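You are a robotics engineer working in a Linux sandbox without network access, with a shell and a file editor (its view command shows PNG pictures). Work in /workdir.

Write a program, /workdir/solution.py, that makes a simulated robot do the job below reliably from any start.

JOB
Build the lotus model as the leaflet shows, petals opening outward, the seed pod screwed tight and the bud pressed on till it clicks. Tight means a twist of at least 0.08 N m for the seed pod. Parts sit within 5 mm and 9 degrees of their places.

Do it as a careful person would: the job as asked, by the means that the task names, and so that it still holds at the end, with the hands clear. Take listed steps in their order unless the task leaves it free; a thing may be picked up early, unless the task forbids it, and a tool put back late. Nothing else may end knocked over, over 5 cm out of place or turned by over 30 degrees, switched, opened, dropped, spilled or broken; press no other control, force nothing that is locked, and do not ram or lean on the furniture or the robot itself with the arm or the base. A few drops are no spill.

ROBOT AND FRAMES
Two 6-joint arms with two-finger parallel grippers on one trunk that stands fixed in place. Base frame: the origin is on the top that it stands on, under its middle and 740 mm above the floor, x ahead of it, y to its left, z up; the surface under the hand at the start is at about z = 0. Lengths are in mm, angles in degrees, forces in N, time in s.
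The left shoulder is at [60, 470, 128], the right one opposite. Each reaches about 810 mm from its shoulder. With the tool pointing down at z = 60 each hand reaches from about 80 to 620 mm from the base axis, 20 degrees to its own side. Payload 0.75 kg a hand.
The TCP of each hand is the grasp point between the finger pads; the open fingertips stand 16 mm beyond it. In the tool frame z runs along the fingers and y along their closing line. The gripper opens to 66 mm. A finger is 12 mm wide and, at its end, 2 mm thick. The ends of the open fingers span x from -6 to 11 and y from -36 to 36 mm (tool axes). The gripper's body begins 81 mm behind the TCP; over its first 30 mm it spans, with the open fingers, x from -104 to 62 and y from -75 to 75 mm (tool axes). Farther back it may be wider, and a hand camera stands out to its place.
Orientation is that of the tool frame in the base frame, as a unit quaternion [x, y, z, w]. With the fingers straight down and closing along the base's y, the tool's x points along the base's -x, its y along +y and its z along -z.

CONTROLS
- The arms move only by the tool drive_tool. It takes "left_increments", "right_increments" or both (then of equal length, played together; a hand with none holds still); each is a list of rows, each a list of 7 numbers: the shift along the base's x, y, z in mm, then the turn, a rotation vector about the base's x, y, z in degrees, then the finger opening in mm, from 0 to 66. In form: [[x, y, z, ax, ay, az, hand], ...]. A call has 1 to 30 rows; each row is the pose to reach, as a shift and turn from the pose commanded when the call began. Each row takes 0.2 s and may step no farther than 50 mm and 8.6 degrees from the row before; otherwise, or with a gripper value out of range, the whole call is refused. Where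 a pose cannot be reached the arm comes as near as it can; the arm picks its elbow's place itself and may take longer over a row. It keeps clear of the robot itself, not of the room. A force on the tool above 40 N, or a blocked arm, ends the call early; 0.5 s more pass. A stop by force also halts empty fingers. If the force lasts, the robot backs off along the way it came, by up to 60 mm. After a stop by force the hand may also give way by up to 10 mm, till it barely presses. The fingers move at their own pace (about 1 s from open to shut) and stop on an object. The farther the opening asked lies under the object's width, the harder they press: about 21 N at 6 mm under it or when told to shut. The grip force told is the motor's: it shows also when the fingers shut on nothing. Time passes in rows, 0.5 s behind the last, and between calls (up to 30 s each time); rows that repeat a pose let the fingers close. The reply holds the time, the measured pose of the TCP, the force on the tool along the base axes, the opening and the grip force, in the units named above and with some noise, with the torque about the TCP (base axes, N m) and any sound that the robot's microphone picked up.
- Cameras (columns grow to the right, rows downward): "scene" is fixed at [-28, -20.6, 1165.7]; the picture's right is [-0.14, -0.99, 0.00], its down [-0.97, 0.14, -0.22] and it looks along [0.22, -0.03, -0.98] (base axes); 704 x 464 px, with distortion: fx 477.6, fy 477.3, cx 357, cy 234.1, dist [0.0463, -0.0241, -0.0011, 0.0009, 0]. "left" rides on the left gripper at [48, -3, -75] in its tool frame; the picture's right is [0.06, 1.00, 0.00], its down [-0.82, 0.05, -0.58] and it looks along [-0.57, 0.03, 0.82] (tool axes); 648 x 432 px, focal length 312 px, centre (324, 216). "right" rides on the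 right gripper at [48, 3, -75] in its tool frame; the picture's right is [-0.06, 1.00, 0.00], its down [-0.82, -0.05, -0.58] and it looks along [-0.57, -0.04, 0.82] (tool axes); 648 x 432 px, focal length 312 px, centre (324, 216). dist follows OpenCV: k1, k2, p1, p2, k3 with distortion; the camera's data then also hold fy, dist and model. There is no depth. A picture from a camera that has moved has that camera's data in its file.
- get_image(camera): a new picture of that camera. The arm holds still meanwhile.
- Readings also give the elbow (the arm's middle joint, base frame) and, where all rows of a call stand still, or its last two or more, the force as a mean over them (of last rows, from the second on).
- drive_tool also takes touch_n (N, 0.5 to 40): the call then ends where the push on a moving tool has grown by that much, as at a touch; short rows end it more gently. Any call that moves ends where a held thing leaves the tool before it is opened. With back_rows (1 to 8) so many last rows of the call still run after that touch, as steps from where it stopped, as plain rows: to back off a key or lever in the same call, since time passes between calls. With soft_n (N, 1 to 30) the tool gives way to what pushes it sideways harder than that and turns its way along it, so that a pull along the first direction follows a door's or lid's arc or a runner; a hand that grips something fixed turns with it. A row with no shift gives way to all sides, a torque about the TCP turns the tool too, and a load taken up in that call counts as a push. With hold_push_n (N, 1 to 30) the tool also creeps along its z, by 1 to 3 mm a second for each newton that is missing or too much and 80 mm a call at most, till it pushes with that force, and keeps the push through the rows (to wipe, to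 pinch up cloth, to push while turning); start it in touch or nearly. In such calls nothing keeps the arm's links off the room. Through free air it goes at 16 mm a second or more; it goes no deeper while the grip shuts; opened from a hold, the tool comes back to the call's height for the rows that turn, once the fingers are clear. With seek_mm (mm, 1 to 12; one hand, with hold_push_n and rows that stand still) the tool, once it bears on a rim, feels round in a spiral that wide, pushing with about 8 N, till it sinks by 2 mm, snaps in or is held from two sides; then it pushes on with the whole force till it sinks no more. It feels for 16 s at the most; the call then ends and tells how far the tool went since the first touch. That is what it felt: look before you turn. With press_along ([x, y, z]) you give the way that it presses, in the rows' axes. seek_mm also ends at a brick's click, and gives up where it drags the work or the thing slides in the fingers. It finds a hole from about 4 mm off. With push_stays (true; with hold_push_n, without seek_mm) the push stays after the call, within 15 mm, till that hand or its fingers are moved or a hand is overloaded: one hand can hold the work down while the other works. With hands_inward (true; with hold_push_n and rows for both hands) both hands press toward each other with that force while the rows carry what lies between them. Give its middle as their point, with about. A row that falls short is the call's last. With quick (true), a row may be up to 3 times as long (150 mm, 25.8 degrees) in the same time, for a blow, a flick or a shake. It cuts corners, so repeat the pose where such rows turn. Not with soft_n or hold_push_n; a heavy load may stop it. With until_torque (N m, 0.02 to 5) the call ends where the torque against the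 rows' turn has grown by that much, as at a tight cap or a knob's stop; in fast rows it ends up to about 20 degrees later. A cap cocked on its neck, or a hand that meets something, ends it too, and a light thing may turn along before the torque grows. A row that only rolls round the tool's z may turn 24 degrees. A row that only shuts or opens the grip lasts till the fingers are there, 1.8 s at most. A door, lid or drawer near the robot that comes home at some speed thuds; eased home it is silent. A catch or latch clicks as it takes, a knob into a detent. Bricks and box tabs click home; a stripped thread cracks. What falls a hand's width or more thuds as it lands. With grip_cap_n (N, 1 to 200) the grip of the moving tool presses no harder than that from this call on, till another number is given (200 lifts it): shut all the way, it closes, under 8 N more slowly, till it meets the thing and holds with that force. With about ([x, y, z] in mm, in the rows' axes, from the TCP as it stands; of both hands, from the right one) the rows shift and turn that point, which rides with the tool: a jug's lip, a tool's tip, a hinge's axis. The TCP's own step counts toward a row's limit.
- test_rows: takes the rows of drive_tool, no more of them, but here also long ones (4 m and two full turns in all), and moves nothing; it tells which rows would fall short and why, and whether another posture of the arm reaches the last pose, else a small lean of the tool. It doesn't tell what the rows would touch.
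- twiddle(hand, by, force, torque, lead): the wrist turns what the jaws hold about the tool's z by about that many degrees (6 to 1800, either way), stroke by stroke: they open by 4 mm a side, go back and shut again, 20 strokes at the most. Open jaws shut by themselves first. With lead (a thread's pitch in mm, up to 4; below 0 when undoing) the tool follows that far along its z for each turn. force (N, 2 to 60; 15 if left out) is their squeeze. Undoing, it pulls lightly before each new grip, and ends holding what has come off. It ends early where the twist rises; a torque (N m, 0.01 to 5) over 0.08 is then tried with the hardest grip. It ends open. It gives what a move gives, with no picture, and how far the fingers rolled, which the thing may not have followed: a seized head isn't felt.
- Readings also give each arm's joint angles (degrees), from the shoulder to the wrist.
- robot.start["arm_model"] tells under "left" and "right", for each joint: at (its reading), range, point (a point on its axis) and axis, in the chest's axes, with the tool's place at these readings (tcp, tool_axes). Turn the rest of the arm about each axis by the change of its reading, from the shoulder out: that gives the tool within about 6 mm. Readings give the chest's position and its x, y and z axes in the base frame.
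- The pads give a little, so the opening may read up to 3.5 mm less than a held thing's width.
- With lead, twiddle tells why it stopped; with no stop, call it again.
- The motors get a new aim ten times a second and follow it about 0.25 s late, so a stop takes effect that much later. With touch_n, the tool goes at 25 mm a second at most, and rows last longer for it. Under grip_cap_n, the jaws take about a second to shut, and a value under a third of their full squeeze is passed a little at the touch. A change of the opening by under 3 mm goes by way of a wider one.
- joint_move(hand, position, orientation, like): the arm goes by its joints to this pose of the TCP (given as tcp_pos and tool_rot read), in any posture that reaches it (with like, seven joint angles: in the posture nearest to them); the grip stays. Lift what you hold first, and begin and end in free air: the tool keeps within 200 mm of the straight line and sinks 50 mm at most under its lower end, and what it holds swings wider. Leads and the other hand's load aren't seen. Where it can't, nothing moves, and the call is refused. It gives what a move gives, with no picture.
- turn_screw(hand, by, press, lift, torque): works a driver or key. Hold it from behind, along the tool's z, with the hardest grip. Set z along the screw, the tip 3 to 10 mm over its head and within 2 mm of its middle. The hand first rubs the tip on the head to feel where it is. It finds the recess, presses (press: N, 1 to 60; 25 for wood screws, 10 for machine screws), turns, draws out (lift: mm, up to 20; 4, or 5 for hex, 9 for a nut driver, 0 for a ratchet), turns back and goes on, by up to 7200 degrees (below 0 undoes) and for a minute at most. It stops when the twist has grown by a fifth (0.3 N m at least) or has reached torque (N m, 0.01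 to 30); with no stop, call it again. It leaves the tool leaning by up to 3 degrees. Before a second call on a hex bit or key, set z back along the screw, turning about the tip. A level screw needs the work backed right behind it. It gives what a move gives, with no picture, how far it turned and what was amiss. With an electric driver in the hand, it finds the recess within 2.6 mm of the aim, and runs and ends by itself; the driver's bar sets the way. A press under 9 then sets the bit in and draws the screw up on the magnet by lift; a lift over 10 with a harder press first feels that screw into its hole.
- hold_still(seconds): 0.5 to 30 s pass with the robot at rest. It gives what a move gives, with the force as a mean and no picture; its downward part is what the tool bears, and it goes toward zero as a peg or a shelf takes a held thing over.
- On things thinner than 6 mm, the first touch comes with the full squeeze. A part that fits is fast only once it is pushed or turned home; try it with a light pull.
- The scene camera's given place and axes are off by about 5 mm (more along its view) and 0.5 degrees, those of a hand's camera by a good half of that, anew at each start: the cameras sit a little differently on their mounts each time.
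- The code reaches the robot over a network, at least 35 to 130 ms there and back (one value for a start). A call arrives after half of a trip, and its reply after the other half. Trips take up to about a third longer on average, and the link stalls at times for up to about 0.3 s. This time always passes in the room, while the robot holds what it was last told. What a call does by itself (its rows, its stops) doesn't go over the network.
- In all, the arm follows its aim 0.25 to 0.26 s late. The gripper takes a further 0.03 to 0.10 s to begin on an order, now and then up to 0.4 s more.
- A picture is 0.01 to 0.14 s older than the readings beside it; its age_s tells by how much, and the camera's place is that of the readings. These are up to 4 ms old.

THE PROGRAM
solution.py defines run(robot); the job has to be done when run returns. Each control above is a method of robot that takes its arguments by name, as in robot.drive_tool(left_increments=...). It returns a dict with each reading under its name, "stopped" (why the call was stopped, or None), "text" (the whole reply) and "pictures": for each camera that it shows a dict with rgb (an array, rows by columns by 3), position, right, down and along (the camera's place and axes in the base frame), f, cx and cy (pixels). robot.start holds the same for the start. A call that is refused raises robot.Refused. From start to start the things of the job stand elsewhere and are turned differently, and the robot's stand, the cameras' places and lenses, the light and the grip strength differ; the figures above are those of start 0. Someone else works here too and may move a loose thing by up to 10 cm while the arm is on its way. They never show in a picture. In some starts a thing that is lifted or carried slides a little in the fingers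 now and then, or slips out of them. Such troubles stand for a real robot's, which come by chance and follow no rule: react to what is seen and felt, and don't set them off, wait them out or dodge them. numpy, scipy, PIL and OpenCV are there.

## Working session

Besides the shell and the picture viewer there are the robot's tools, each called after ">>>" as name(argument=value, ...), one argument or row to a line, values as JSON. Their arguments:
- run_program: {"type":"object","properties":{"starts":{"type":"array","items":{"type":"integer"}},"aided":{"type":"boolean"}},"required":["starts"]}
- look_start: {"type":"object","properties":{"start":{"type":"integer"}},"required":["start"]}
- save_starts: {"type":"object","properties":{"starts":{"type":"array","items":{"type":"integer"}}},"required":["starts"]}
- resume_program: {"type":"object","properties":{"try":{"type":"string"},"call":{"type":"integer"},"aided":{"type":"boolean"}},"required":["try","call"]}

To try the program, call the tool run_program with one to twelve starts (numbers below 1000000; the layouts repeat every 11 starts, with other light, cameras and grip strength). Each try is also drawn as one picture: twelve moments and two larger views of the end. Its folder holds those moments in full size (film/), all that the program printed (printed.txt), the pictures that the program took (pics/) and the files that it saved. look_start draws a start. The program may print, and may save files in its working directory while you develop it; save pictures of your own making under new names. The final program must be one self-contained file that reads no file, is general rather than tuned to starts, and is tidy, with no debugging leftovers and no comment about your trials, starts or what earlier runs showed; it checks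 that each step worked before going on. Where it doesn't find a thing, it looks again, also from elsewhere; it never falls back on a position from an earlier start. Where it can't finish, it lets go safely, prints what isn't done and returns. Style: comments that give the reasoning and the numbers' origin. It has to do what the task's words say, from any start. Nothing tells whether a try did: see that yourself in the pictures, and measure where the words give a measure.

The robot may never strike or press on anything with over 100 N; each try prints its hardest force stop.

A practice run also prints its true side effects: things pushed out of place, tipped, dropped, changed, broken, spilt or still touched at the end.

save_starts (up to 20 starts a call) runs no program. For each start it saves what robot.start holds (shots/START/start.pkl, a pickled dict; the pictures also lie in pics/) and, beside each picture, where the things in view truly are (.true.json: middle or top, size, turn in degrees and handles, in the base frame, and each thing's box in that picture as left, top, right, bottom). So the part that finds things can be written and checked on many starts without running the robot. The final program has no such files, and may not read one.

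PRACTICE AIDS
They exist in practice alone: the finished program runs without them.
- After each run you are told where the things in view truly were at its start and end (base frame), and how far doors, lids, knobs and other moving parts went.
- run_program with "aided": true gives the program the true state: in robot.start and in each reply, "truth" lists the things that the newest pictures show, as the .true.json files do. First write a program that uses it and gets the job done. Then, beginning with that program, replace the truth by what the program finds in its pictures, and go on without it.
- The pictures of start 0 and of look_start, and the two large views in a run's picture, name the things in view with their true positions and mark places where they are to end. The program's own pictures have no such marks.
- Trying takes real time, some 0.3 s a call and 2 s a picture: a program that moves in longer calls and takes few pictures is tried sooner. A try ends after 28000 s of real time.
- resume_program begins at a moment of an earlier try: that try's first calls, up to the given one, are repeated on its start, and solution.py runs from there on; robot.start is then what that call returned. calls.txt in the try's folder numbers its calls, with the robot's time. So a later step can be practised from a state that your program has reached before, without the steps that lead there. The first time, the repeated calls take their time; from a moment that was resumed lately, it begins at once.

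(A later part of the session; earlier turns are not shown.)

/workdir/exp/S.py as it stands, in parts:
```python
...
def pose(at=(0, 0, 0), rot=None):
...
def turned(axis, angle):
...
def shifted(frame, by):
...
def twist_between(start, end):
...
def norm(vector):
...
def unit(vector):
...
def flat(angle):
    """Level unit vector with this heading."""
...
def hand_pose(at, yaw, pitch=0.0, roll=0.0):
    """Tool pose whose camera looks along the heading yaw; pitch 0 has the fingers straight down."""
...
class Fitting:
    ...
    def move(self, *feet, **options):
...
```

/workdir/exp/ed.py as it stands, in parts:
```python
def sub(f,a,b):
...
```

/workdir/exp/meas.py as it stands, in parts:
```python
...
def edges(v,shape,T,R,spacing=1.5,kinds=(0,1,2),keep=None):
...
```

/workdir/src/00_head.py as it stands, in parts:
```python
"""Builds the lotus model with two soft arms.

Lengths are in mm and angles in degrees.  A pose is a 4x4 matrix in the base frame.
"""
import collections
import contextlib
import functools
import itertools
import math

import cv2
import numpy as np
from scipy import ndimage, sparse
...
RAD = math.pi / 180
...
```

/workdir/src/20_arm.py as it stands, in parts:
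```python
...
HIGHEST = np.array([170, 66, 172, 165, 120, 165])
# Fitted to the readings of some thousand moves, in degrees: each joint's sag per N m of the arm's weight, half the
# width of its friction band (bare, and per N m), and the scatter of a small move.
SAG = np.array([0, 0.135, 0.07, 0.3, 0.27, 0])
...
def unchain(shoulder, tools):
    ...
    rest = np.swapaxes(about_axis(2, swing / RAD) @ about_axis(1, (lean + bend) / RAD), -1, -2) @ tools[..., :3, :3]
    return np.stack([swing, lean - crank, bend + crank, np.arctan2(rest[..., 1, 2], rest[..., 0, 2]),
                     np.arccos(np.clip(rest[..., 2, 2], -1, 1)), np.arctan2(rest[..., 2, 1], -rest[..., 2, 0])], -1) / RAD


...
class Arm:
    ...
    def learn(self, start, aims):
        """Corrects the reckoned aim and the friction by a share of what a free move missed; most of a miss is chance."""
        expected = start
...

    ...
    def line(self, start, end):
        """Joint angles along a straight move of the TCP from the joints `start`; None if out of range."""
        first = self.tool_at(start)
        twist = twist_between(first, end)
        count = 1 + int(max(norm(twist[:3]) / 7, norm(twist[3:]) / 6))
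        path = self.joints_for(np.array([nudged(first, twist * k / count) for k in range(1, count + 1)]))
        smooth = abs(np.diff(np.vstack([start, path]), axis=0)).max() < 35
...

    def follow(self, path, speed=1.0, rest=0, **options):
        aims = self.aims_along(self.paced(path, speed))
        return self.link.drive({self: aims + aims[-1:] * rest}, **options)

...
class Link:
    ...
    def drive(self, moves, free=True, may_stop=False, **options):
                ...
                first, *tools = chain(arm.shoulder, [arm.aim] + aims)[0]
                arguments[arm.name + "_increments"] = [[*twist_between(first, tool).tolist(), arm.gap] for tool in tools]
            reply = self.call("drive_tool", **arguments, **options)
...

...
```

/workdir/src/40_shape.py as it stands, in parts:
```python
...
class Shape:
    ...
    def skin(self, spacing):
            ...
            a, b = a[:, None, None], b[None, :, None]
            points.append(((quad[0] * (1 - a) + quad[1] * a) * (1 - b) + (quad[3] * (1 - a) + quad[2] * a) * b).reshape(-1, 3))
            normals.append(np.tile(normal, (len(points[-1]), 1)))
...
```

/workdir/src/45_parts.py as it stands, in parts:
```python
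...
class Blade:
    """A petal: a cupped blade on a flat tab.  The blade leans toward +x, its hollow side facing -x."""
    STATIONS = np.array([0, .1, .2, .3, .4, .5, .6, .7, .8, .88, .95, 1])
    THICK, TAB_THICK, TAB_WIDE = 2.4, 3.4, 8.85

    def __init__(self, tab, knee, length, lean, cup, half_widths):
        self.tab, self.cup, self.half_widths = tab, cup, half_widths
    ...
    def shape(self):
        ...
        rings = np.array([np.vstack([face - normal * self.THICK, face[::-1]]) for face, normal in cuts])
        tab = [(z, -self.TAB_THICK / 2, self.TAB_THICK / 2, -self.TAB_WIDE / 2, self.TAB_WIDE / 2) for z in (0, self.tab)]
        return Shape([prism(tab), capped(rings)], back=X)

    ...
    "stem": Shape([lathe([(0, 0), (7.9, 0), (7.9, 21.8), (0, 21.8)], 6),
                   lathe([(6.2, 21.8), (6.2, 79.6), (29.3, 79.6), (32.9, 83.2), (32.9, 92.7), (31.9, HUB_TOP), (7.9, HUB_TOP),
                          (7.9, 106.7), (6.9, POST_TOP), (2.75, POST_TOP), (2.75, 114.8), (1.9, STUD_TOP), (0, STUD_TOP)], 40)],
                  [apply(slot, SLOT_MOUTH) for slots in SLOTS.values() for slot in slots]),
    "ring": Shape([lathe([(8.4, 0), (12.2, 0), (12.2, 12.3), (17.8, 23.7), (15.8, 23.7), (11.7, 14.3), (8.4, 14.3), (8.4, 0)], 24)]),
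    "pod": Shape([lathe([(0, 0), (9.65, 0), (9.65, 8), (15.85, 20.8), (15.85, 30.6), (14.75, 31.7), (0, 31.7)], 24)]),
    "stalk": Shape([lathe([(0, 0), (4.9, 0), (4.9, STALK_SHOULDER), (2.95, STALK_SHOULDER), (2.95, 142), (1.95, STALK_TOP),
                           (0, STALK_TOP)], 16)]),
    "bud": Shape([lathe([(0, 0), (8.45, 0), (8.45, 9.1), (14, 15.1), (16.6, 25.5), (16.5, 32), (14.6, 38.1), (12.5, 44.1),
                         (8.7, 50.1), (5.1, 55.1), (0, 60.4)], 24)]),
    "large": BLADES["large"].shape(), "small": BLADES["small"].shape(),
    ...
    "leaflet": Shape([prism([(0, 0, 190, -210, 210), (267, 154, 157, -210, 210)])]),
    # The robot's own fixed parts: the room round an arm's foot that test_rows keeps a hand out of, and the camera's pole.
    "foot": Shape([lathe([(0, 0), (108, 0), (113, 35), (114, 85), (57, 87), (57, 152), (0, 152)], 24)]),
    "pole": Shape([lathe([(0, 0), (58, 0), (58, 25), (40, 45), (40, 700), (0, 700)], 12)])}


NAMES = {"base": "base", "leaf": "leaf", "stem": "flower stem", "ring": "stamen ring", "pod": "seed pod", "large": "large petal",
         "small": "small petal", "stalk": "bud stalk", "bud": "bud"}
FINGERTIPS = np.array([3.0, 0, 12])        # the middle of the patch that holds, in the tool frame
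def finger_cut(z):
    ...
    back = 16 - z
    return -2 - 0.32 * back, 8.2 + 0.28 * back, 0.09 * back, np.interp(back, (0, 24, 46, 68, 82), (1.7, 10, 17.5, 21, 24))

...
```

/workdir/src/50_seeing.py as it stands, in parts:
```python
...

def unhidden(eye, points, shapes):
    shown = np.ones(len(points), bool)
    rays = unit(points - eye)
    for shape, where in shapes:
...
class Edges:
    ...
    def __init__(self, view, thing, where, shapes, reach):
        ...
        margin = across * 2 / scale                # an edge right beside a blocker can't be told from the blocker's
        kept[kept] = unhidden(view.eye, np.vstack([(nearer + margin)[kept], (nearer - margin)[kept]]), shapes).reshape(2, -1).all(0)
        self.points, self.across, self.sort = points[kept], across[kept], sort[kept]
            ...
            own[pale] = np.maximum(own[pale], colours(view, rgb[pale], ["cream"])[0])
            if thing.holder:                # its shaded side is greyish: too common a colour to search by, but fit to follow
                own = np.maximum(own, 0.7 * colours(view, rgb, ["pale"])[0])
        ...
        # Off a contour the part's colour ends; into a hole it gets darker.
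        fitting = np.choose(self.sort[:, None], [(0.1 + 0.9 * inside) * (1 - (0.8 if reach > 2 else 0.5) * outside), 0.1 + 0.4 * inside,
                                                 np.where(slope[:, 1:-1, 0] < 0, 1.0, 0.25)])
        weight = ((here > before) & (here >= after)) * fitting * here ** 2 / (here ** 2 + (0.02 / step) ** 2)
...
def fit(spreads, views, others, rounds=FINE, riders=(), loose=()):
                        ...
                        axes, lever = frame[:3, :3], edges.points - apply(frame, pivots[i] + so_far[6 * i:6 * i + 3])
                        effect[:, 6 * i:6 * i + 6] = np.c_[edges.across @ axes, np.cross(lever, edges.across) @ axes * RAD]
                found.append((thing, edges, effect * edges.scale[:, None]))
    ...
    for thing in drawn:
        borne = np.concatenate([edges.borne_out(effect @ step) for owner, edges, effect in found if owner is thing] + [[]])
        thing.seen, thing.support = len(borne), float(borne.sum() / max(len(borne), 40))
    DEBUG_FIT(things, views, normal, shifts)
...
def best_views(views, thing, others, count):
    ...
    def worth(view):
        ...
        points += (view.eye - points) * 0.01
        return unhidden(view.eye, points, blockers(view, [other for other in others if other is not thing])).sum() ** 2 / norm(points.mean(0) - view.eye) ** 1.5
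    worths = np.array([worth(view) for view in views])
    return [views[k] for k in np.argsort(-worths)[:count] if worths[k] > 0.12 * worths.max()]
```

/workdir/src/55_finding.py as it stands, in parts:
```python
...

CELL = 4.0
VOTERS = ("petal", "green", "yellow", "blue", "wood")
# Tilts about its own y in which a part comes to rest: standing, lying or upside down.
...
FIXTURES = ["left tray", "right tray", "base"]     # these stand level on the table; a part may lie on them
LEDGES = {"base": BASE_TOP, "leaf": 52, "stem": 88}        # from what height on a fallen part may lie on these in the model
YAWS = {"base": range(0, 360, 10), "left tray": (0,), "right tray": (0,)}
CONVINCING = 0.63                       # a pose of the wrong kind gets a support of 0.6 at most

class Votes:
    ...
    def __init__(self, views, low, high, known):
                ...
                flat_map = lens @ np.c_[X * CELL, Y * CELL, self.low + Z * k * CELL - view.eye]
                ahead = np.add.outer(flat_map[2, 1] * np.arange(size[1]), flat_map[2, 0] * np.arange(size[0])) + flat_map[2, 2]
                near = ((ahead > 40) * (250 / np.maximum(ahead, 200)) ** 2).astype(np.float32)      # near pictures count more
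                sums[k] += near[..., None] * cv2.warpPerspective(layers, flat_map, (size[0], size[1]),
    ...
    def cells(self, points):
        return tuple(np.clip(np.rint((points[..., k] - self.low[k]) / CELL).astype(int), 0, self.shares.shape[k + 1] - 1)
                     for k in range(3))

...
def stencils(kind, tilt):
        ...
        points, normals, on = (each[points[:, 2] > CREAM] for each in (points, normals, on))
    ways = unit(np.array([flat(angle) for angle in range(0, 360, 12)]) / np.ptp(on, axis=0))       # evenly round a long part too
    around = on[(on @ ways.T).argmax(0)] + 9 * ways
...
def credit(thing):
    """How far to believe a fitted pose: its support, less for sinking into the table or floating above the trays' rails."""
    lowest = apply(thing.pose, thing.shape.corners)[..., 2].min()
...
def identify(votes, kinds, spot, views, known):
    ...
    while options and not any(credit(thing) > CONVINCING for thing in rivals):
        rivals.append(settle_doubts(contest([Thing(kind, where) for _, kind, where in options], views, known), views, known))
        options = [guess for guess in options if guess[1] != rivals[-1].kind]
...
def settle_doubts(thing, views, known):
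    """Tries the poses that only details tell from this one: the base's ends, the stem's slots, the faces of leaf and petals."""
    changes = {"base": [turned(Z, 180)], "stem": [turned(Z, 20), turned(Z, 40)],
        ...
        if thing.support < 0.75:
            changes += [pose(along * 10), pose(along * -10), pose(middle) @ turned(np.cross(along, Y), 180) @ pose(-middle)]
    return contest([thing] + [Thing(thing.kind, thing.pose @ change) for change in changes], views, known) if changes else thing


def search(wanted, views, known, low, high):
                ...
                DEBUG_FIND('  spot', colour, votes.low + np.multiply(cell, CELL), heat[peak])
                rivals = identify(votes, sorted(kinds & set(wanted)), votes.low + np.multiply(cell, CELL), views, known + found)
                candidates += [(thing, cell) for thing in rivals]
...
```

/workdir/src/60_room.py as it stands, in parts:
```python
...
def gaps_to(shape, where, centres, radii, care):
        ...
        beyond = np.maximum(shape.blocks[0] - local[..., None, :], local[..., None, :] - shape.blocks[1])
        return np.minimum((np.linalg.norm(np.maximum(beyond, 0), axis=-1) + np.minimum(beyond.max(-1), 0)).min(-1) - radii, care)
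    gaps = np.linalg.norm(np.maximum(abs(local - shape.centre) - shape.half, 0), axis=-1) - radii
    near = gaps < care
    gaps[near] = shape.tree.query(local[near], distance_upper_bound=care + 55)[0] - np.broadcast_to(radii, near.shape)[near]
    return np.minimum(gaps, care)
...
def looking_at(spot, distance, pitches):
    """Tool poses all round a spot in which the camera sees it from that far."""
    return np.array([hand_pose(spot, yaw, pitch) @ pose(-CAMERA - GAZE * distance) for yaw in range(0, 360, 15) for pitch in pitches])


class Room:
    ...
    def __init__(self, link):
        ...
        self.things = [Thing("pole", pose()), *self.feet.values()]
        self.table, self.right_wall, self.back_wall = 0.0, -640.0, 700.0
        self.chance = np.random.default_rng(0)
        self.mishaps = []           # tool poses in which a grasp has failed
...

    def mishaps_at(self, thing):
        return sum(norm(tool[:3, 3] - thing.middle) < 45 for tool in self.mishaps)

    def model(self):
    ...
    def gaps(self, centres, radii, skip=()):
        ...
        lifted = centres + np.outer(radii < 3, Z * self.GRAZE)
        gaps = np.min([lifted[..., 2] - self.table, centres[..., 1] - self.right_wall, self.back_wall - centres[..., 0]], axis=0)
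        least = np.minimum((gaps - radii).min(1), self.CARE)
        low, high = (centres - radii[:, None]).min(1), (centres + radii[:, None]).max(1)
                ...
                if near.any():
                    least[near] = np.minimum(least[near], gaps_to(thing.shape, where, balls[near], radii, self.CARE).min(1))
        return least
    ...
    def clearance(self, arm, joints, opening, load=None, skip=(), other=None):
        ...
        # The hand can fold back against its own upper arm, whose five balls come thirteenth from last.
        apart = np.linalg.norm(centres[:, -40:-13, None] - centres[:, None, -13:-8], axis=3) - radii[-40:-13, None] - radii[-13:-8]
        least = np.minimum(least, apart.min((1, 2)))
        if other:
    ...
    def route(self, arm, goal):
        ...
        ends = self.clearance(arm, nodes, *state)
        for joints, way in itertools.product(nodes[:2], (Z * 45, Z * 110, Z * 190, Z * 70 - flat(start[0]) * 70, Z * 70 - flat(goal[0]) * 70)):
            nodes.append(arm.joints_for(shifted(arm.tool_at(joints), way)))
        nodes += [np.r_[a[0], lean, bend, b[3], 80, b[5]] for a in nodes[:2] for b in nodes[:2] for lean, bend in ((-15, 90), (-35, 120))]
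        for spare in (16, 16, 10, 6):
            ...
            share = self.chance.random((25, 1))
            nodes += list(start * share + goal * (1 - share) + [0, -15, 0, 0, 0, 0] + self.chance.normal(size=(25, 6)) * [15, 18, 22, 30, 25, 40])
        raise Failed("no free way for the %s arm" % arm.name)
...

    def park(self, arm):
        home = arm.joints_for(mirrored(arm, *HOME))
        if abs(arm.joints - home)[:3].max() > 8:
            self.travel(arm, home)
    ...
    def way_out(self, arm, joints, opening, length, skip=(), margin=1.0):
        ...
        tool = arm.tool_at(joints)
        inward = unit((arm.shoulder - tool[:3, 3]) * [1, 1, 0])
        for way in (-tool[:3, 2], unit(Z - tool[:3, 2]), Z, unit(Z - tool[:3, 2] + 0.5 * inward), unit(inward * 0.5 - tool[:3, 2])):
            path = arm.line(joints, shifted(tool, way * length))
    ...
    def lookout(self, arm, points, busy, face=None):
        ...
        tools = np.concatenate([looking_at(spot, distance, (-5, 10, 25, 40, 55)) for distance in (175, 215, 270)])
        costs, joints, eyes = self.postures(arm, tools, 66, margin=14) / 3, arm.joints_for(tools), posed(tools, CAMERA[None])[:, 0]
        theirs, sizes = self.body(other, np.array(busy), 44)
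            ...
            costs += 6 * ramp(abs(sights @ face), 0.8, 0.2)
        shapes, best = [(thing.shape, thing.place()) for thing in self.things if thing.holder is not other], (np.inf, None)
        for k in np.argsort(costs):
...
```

```bash
cd /workdir; cp -r src /tmp/src_before_tidy; cp -r src exp/src_023a; for f in src/*.py; do echo "== $f"; grep -nvE '^\s*(DEBUG|CHECKPOINT)' $f | awk '{s=$0; sub(/^[0-9]+:/,"",s); if (length(s)>120) print $0}' | cut -c1-60; done; cat exp/ed.py
```

```text
== src/00_head.py
== src/10_geometry.py
== src/20_arm.py
59:                     np.arccos(np.clip(rest[..., 2, 2], -
140:        """Corrects the reckoned aim and the friction by
297:                arguments[arm.name + "_increments"] = [[
== src/30_calib.py
== src/40_shape.py
110:            points.append(((quad[0] * (1 - a) + quad[1] 
== src/45_parts.py
49:        tab = [(z, -self.TAB_THICK / 2, self.TAB_THICK / 
65:                   lathe([(6.2, 21.8), (6.2, 79.6), (29.3
66:                          (7.9, 106.7), (6.9, POST_TOP), 
68:    "ring": Shape([lathe([(8.4, 0), (12.2, 0), (12.2, 12.
70:    "stalk": Shape([lathe([(0, 0), (4.9, 0), (4.9, STALK_
72:    "bud": Shape([lathe([(0, 0), (8.45, 0), (8.45, 9.1), 
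81:    # The robot's own fixed parts: the room round an arm'
86:NAMES = {"base": "base", "leaf": "leaf", "stem": "flower 
94:    return -2 - 0.32 * back, 8.2 + 0.28 * back, 0.09 * ba
== src/50_seeing.py
113:        kept[kept] = unhidden(view.eye, np.vstack([(near
133:            if thing.holder:                # its shaded
142:        fitting = np.choose(self.sort[:, None], [(0.1 + 
195:                        effect[:, 6 * i:6 * i + 6] = np.
212:        borne = np.concatenate([edges.borne_out(effect @
230:        return unhidden(view.eye, points, blockers(view,
== src/55_finding.py
12:LEDGES = {"base": BASE_TOP, "leaf": 52, "stem": 88}      
32:                ahead = np.add.outer(flat_map[2, 1] * np.
33:                near = ((ahead > 40) * (250 / np.maximum(
57:        return tuple(np.clip(np.rint((points[..., k] - se
78:    ways = unit(np.array([flat(angle) for angle in range(
107:    """How far to believe a fitted pose: its support, le
130:        rivals.append(settle_doubts(contest([Thing(kind,
136:    """Tries the poses that only details tell from this 
148:            changes += [pose(along * 10), pose(along * -
149:    return contest([thing] + [Thing(thing.kind, thing.po
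178:                rivals = identify(votes, sorted(kinds & 
== src/60_room.py
55:        return np.minimum((np.linalg.norm(np.maximum(beyo
58:    gaps[near] = shape.tree.query(local[near], distance_u
67:    return np.array([hand_pose(spot, yaw, pitch) @ pose(-
96:        gaps = np.min([lifted[..., 2] - self.table, centr
105:                    least[near] = np.minimum(least[near]
134:        apart = np.linalg.norm(centres[:, -40:-13, None]
153:        for joints, way in itertools.product(nodes[:2], 
155:        nodes += [np.r_[a[0], lean, bend, b[3], 80, b[5]
182:            nodes += list(start * share + goal * (1 - sh
213:        for way in (-tool[:3, 2], unit(Z - tool[:3, 2]),
227:        costs, joints, eyes = self.postures(arm, tools, 
233:        shapes, best = [(thing.shape, thing.place()) for
== src/70_grasps.py
13:    def __init__(self, name, point, along, closing, down,
46:                yield Grasp("round %d %d %d" % (k, lean, 
47:                            width, 6.5, k + 0.3 * abs(mat
62:            yield Grasp("across %.2f %d %d %d %d %.0f" % 
65:    for lean, side, face, bite, roll, skew in itertools.p
68:        yield Grasp("tab %d %d %d %.0f %d %d" % (side, le
73:        inward, lengthwise = unit(within - rim), unit(bla
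77:            yield Grasp("rim %.2f %d %d %d %d" % (share, 
78:                        spin(normal * lean) @ inward, sid
82:        yield Grasp("end %d %d" % (yaw, lean), Z * 6, alo
87:        yield Grasp("flat %d %d" % (side, lean), face[0] 
98:            clear[grasp.name] = gaps_to(SHAPES[kind], np.
== src/75_plan.py
19:          "stem": Joint("base", [pose((*HOLES["stem"], BA
21:          "pod": Joint("stem", [pose(Z * POST_TOP)], STUD
22:          "large": Joint("stem", [slot @ pose(Z * -SLOT_D
24:          "small": Joint("stem", [slot @ pose(Z * -SLOT_D
46:        self.astray = [thing for thing in room.things if 
80:        tools[..., :3, :3] = MEETING_TURNS @ np.array([gi
85:        costs = (strain(ours) + strain(theirs) + strain(w
87:                 + ramp(np.linalg.norm(tools[:, :2, 3] - 
89:        for arm, joints, opening, load in ((giver, ours, 
98:        If the other hand can't fit the part, it holds it
101:        fitting = [(HANDOVER + grasp.cost + self.finish_
124:        for opening, group in itertools.groupby(sorted(g
148:                options += [(cost + later[thing] + min(s
154:                if self.room.way_out(arm, arm.joints_for
168:        others = np.vstack([apply(thing.place(), thing.s
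172:            crowded = [(others.query((points + shift * s
181:        """How to push one of these petals to a better p
183:        turns = [hand_pose(0 * X, *angles)[:3, :3] for a
191:                touches = [Grasp("push", start, turn[:, 
195:                    costs += room.postures(arm, tools + 
== src/80_hands.py
18:                  (0, 0, 2, 0, -18, 0), (0, 0, 0, 0, 0, 1
58:        arm.gap = 50 if room.clearance(arm, waiting, 50)[
154:        costs += room.postures(arm, tools, thing.grasp.o
169:PECKS = [0 * X] * 3 + [1.1 * flat(90 + 144 * k) for k in
206:        shifts = np.array([0 * X] + [length * flat(angle
209:        costs = np.maximum(far - POD_REACH, 0) + 0.3 * n
219:        busy = [at_mouth, arm.joints, seated, last] + (r
342:        goal = min((upright @ turned(Z, yaw) @ thing.gra
408:        return sits_right(thing, 3.5, 7.5) and thing.sup
== src/90_job.py
44:                things += search(wanted, views, things, n
70:        room.table, room.right_wall, room.back_wall = (le
80:            if within_range(joints) and room.clearance(ar
87:        tours = [(arm, self.room.viewpoints(arm, spot, di
99:            places = [stem.place() @ turned(Z, yaw) @ pos
115:            tools = [nudged(mirrored(arm, *place), room.
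117:        room.things[:] = [thing for thing in room.things
122:        """Looks at the model from all sides; those of t
127:            fit({base: spread, **{thing: PLAY for thing 
157:        """Picks one of these parts.  A petal that can't
188:            onward, grasp, joints = planner.relay(arm, t
264:    faults = ["not mounted: %s (%d)" % (NAMES[kind], cou
def sub(f,a,b):
    f='/workdir/src/'+f; s=open(f).read(); assert s.count(a)==1,(f,a,s.count(a)); open(f,'w').write(s.replace(a,b))
```

```bash
cd /workdir/exp; cat > tidy1.py <<'EOF'
from ed import sub
# ---- head
sub('00_head.py', '''"""Builds the lotus model with two soft arms.

Lengths are in mm and angles in degrees.  A pose is a 4x4 matrix in the base frame.
"""''', '''"""Builds the lotus model with two soft arms.

The arms' readings are some millimetres and degrees off, while the parts fit within about 1 mm.  So the program

1. photographs the table with both hand cameras and calibrates the arms on these pictures,
2. finds the parts by their colours and fits their known shapes to the edges in the pictures,
3. plans for each part a chain of grasps, with a handover where one hand can't both take it and fit it,
4. puts it in under the eyes of both cameras, in the leaflet's order, and checks its seat,
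5. looks again and retries wherever a step fails, and at the end looks the whole model over.

Lengths are in mm and angles in degrees.  A pose is a 4x4 matrix in the base frame.
"""''')
# ---- arm
sub('20_arm.py', '''# Fitted to the readings of some thousand moves, in degrees: each joint's sag per N m of the arm's weight, half the
# width of its friction band (bare, and per N m), and the scatter of a small move.''',
'''# Measured as the joints' readings against their aims, in degrees: each joint's sag per N m of the arm's weight, half
# the width of its friction band (bare, and per N m), and the scatter of a small move.''')
sub('20_arm.py', '''    return np.stack([swing, lean - crank, bend + crank, np.arctan2(rest[..., 1, 2], rest[..., 0, 2]),
                     np.arccos(np.clip(rest[..., 2, 2], -1, 1)), np.arctan2(rest[..., 2, 1], -rest[..., 2, 0])], -1) / RAD''',
'''    wrist = [np.arctan2(rest[..., 1, 2], rest[..., 0, 2]), np.arccos(np.clip(rest[..., 2, 2], -1, 1)),
             np.arctan2(rest[..., 2, 1], -rest[..., 2, 0])]
    return np.stack([swing, lean - crank, bend + crank, *wrist], -1) / RAD''')
sub('20_arm.py', '''"""Corrects the reckoned aim and the friction by a share of what a free move missed; most of a miss is chance."""''',
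'''"""Corrects the reckoned aim and friction by a share of what a free move missed; most of a miss is chance."""''')
sub('20_arm.py', '''                arguments[arm.name + "_increments"] = [[*twist_between(first, tool).tolist(), arm.gap] for tool in tools]''',
'''                rows = [[*twist_between(first, tool).tolist(), arm.gap] for tool in tools]
                arguments[arm.name + "_increments"] = rows''')
sub('20_arm.py', '''        """Joint angles along a straight move of the TCP from the joints `start`; None if out of range."""
        first = self.tool_at(start)
        twist = twist_between(first, end)''', '''        """Joint angles along a straight move of the TCP from the joints `start`; None if out of range."""
        if np.isnan(start).any():
            return None
        first = self.tool_at(start)
        twist = twist_between(first, end)''')
sub('20_arm.py', '''    def follow(self, path, speed=1.0, rest=0, **options):
''', '''    def follow(self, path, speed=1.0, rest=0, **options):
        """Moves along joint angles; `rest` more rows let the arm come to rest before a picture."""
''')
# ---- shape
sub('40_shape.py', '''            points.append(((quad[0] * (1 - a) + quad[1] * a) * (1 - b) + (quad[3] * (1 - a) + quad[2] * a) * b).reshape(-1, 3))''',
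'''            patch = (quad[0] * (1 - a) + quad[1] * a) * (1 - b) + (quad[3] * (1 - a) + quad[2] * a) * b
            points.append(patch.reshape(-1, 3))''')
# ---- parts
sub('45_parts.py', '''        tab = [(z, -self.TAB_THICK / 2, self.TAB_THICK / 2, -self.TAB_WIDE / 2, self.TAB_WIDE / 2) for z in (0, self.tab)]
        return Shape([prism(tab), capped(rings)], back=X)''', '''        return Shape([block(0, 0, self.TAB_THICK, self.TAB_WIDE, 0, self.tab), capped(rings)], back=X)''')
sub('45_parts.py', '''    """A petal: a cupped blade on a flat tab.  The blade leans toward +x, its hollow side facing -x."""''',
'''    """A petal: a cupped blade on a flat tab.  The blade leans toward +x, its hollow side facing -x.

    It starts at the `knee` (x, z).  Its `lean` and its `cup` (curvature across) are polynomials along its length,
    counted from its middle, and its `half_widths` are those at the STATIONS.
    """''')
sub('45_parts.py', '''                   lathe([(6.2, 21.8), (6.2, 79.6), (29.3, 79.6), (32.9, 83.2), (32.9, 92.7), (31.9, HUB_TOP), (7.9, HUB_TOP),
                          (7.9, 106.7), (6.9, POST_TOP), (2.75, POST_TOP), (2.75, 114.8), (1.9, STUD_TOP), (0, STUD_TOP)], 40)],''',
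'''                   lathe([(6.2, 21.8), (6.2, 79.6), (29.3, 79.6), (32.9, 83.2), (32.9, 92.7), (31.9, HUB_TOP),
                          (7.9, HUB_TOP), (7.9, 106.7), (6.9, POST_TOP), (2.75, POST_TOP), (2.75, 114.8),
                          (1.9, STUD_TOP), (0, STUD_TOP)], 40)],''')
sub('45_parts.py', '''(11.7, 14.3), (8.4, 14.3), (8.4, 0)], 24)]),''', '''(11.7, 14.3), (8.4, 14.3),
                          (8.4, 0)], 24)]),''')
sub('45_parts.py', '''(2.95, 142), (1.95, STALK_TOP),
                           (0, STALK_TOP)], 16)]),''', '''(2.95, 142),
                           (1.95, STALK_TOP), (0, STALK_TOP)], 16)]),''')
sub('45_parts.py', '''(14.6, 38.1), (12.5, 44.1),
                         (8.7, 50.1),''', '''(14.6, 38.1),
                         (12.5, 44.1), (8.7, 50.1),''')
sub('45_parts.py', '''# The robot's own fixed parts: the room round an arm's foot that test_rows keeps a hand out of, and the camera's pole.''',
'''# The robot's own fixed parts: the room round an arm's foot that it keeps a hand out of, and the camera's pole.''')
sub('45_parts.py', '''(0, 700)], 12)])}


NAMES = {"base": "base", "leaf": "leaf", "stem": "flower stem", "ring": "stamen ring", "pod": "seed pod", "large": "large petal",
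         "small": "small petal",''', '''(0, 700)], 12)])}
NAMES = {"base": "base", "leaf": "leaf", "stem": "flower stem", "ring": "stamen ring", "pod": "seed pod",
         "large": "large petal", "small": "small petal",''')
sub('45_parts.py', '''    return -2 - 0.32 * back, 8.2 + 0.28 * back, 0.09 * back, np.interp(back, (0, 24, 46, 68, 82), (1.7, 10, 17.5, 21, 24))''',
'''    thick = np.interp(back, (0, 24, 46, 68, 82), (1.7, 10, 17.5, 21, 24))
    return -2 - 0.32 * back, 8.2 + 0.28 * back, 0.09 * back, thick''')
# ---- seeing
sub('50_seeing.py', '''        kept[kept] = unhidden(view.eye, np.vstack([(nearer + margin)[kept], (nearer - margin)[kept]]), shapes).reshape(2, -1).all(0)''',
'''        beside = np.vstack([(nearer + margin)[kept], (nearer - margin)[kept]])
        kept[kept] = unhidden(view.eye, beside, shapes).reshape(2, -1).all(0)''')
sub('50_seeing.py', '''            if thing.holder:                # its shaded side is greyish: too common a colour to search by, but fit to follow''',
'''            if thing.holder:        # its shaded side is greyish: too common a colour to search by, but fit to follow''')
sub('50_seeing.py', '''        fitting = np.choose(self.sort[:, None], [(0.1 + 0.9 * inside) * (1 - (0.8 if reach > 2 else 0.5) * outside), 0.1 + 0.4 * inside,
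                                                 np.where(slope[:, 1:-1, 0] < 0, 1.0, 0.25)])''',
'''        contour = (0.1 + 0.9 * inside) * (1 - (0.8 if reach > 2 else 0.5) * outside)
        hole = np.where(slope[:, 1:-1, 0] < 0, 1.0, 0.25)
        fitting = np.choose(self.sort[:, None], [contour, 0.1 + 0.4 * inside, hole])''')
sub('50_seeing.py', '''                        effect[:, 6 * i:6 * i + 6] = np.c_[edges.across @ axes, np.cross(lever, edges.across) @ axes * RAD]''',
'''                        effect[:, 6 * i:6 * i + 3] = edges.across @ axes
                        effect[:, 6 * i + 3:6 * i + 6] = np.cross(lever, edges.across) @ axes * RAD''')
sub('50_seeing.py', '''        borne = np.concatenate([edges.borne_out(effect @ step) for owner, edges, effect in found if owner is thing] + [[]])
''', '''        borne = [edges.borne_out(effect @ step) for owner, edges, effect in found if owner is thing]
        borne = np.concatenate(borne + [[]])
''')
sub('50_seeing.py', '''        return unhidden(view.eye, points, blockers(view, [other for other in others if other is not thing])).sum() ** 2 / norm(points.mean(0) - view.eye) ** 1.5
''', '''        shown = unhidden(view.eye, points, blockers(view, [other for other in others if other is not thing]))
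        return shown.sum() ** 2 / norm(points.mean(0) - view.eye) ** 1.5

''')
sub('50_seeing.py', '''def unhidden(eye, points, shapes):
''', '''def unhidden(eye, points, shapes):
    """Which of the points none of the shapes hides from the eye."""
''')
# ---- finding
sub('55_finding.py', '''CELL = 4.0
''', '''CELL = 4.0                              # mm; a stalk is two cells thick
''')
sub('55_finding.py', '''LEDGES = {"base": BASE_TOP, "leaf": 52, "stem": 88}        # from what height on a fallen part may lie on these in the model''',
'''LEDGES = {"base": BASE_TOP, "leaf": 52, "stem": 88}        # the heights in the model on which a fallen part may lie''')
sub('55_finding.py', '''# a pose of the wrong kind gets a support of 0.6 at most''', '''# a like part, such as the other size of petal, shares up to 0.6 of a contour''')
sub('55_finding.py', '''                ahead = np.add.outer(flat_map[2, 1] * np.arange(size[1]), flat_map[2, 0] * np.arange(size[0])) + flat_map[2, 2]
                near = ((ahead > 40) * (250 / np.maximum(ahead, 200)) ** 2).astype(np.float32)      # near pictures count more''',
'''                by_x, by_y, first = flat_map[2]
                ahead = np.add.outer(by_y * np.arange(size[1]), by_x * np.arange(size[0])) + first
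                near = ((ahead > 40) * (250 / np.maximum(ahead, 200)) ** 2).astype(np.float32)      # near counts more''')
sub('55_finding.py', '''        return tuple(np.clip(np.rint((points[..., k] - self.low[k]) / CELL).astype(int), 0, self.shares.shape[k + 1] - 1)
                     for k in range(3))''', '''        return tuple(np.clip(np.rint((points[..., k] - self.low[k]) / CELL).astype(int), 0, count - 1)
                     for k, count in enumerate(self.shares.shape[1:]))''')
sub('55_finding.py', '''    ways = unit(np.array([flat(angle) for angle in range(0, 360, 12)]) / np.ptp(on, axis=0))       # evenly round a long part too''',
'''    ways = unit(np.array([flat(angle) for angle in range(0, 360, 12)]) / np.ptp(on, axis=0))      # evenly, if long too''')
sub('55_finding.py', '''"""How far to believe a fitted pose: its support, less for sinking into the table or floating above the trays' rails."""''',
'''"""How far to believe a fitted pose: its support, less for sinking into the table or floating above the rails."""''')
sub('55_finding.py', '''        rivals.append(settle_doubts(contest([Thing(kind, where) for _, kind, where in options], views, known), views, known))''',
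'''        winner = contest([Thing(kind, where) for _, kind, where in options], views, known)
        rivals.append(settle_doubts(winner, views, known))''')
sub('55_finding.py', '''"""Tries the poses that only details tell from this one: the base's ends, the stem's slots, the faces of leaf and petals."""''',
'''"""Tries the poses that only details tell from this one: the base's ends, the stem's slots, a flat part's faces."""''')
sub('55_finding.py', '''            changes += [pose(along * 10), pose(along * -10), pose(middle) @ turned(np.cross(along, Y), 180) @ pose(-middle)]
    return contest([thing] + [Thing(thing.kind, thing.pose @ change) for change in changes], views, known) if changes else thing''',
'''            changes += [pose(along * 10), pose(along * -10),
                        pose(middle) @ turned(np.cross(along, Y), 180) @ pose(-middle)]
    rivals = [Thing(thing.kind, thing.pose @ change) for change in changes]
    return contest([thing] + rivals, views, known) if rivals else thing''')
sub('55_finding.py', '''                rivals = identify(votes, sorted(kinds & set(wanted)), votes.low + np.multiply(cell, CELL), views, known + found)''',
'''                spot = votes.low + np.multiply(cell, CELL)
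                rivals = identify(votes, sorted(kinds & set(wanted)), spot, views, known + found)''')
# ---- room
sub('60_room.py', '''        return np.minimum((np.linalg.norm(np.maximum(beyond, 0), axis=-1) + np.minimum(beyond.max(-1), 0)).min(-1) - radii, care)''',
'''        distances = np.linalg.norm(np.maximum(beyond, 0), axis=-1) + np.minimum(beyond.max(-1), 0)
        return np.minimum(distances.min(-1) - radii, care)''')
sub('60_room.py', '''    gaps[near] = shape.tree.query(local[near], distance_upper_bound=care + 55)[0] - np.broadcast_to(radii, near.shape)[near]''',
'''    distances = shape.tree.query(local[near], distance_upper_bound=care + 55)[0]        # no ball is wider than that
    gaps[near] = distances - np.broadcast_to(radii, near.shape)[near]''')
sub('60_room.py', '''    return np.array([hand_pose(spot, yaw, pitch) @ pose(-CAMERA - GAZE * distance) for yaw in range(0, 360, 15) for pitch in pitches])''',
'''    return np.array([hand_pose(spot, yaw, pitch) @ pose(-CAMERA - GAZE * distance)
                     for yaw in range(0, 360, 15) for pitch in pitches])''')
sub('60_room.py', '''        self.table, self.right_wall, self.back_wall = 0.0, -640.0, 700.0
''', '''        self.table, self.right_wall, self.back_wall = 0.0, -640.0, 700.0       # safe bounds till the trays are found
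''')
sub('60_room.py', '''        gaps = np.min([lifted[..., 2] - self.table, centres[..., 1] - self.right_wall, self.back_wall - centres[..., 0]], axis=0)''',
'''        gaps = np.min([lifted[..., 2] - self.table, centres[..., 1] - self.right_wall,
                       self.back_wall - centres[..., 0]], axis=0)''')
sub('60_room.py', '''                    least[near] = np.minimum(least[near], gaps_to(thing.shape, where, balls[near], radii, self.CARE).min(1))''',
'''                    gaps = gaps_to(thing.shape, where, balls[near], radii, self.CARE)
                    least[near] = np.minimum(least[near], gaps.min(1))''')
sub('60_room.py', '''        apart = np.linalg.norm(centres[:, -40:-13, None] - centres[:, None, -13:-8], axis=3) - radii[-40:-13, None] - radii[-13:-8]
''', '''        hand, upper = slice(-40, -13), slice(-13, -8)
        apart = np.linalg.norm(centres[:, hand, None] - centres[:, None, upper], axis=3)
        apart = apart - radii[hand, None] - radii[upper]
''')
sub('60_room.py', '''        for joints, way in itertools.product(nodes[:2], (Z * 45, Z * 110, Z * 190, Z * 70 - flat(start[0]) * 70, Z * 70 - flat(goal[0]) * 70)):
            nodes.append(arm.joints_for(shifted(arm.tool_at(joints), way)))
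        nodes += [np.r_[a[0], lean, bend, b[3], 80, b[5]] for a in nodes[:2] for b in nodes[:2] for lean, bend in ((-15, 90), (-35, 120))]''',
'''        # The first nodes lie above either end, and where the arm is drawn in; chance adds more if need be.
        ways = (Z * 45, Z * 110, Z * 190, Z * 70 - flat(start[0]) * 70, Z * 70 - flat(goal[0]) * 70)
        nodes += [arm.joints_for(shifted(arm.tool_at(end), way)) for end in (start, goal) for way in ways]
        nodes += [np.r_[a[0], lean, bend, b[3], 80, b[5]] for a in (start, goal) for b in (start, goal)
                  for lean, bend in ((-15, 90), (-35, 120))]''')
sub('60_room.py', '''            nodes += list(start * share + goal * (1 - share) + [0, -15, 0, 0, 0, 0] + self.chance.normal(size=(25, 6)) * [15, 18, 22, 30, 25, 40])''',
'''            between = start * share + goal * (1 - share) + [0, -15, 0, 0, 0, 0]
            nodes += list(between + self.chance.normal(size=(25, 6)) * [15, 18, 22, 30, 25, 40])''')
sub('60_room.py', '''        inward = unit((arm.shoulder - tool[:3, 3]) * [1, 1, 0])
        for way in (-tool[:3, 2], unit(Z - tool[:3, 2]), Z, unit(Z - tool[:3, 2] + 0.5 * inward), unit(inward * 0.5 - tool[:3, 2])):''',
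'''        back, inward = -tool[:3, 2], unit((arm.shoulder - tool[:3, 3]) * [1, 1, 0])
        for way in (back, unit(Z + back), Z, unit(Z + back + 0.5 * inward), unit(back + 0.5 * inward)):''')
sub('60_room.py', '''        costs, joints, eyes = self.postures(arm, tools, 66, margin=14) / 3, arm.joints_for(tools), posed(tools, CAMERA[None])[:, 0]''',
'''        costs = self.postures(arm, tools, 66, margin=14) / 3
        joints, eyes = arm.joints_for(tools), posed(tools, CAMERA[None])[:, 0]''')
sub('60_room.py', '''        shapes, best = [(thing.shape, thing.place()) for thing in self.things if thing.holder is not other], (np.inf, None)''',
'''        shapes = [(thing.shape, thing.place()) for thing in self.things if thing.holder is not other]
        best = (np.inf, None)''')
sub('60_room.py', '''    def mishaps_at(self, thing):
''', '''    def mishaps_at(self, thing):
        """How many grasps have failed, or are being tried, within a part's length of it."""
''')
sub('60_room.py', '''    def park(self, arm):
''', '''    def park(self, arm):
        """Takes an arm out of the other one's way."""
''')
EOF
python3 tidy1.py && echo ok
```

```text
ok
```

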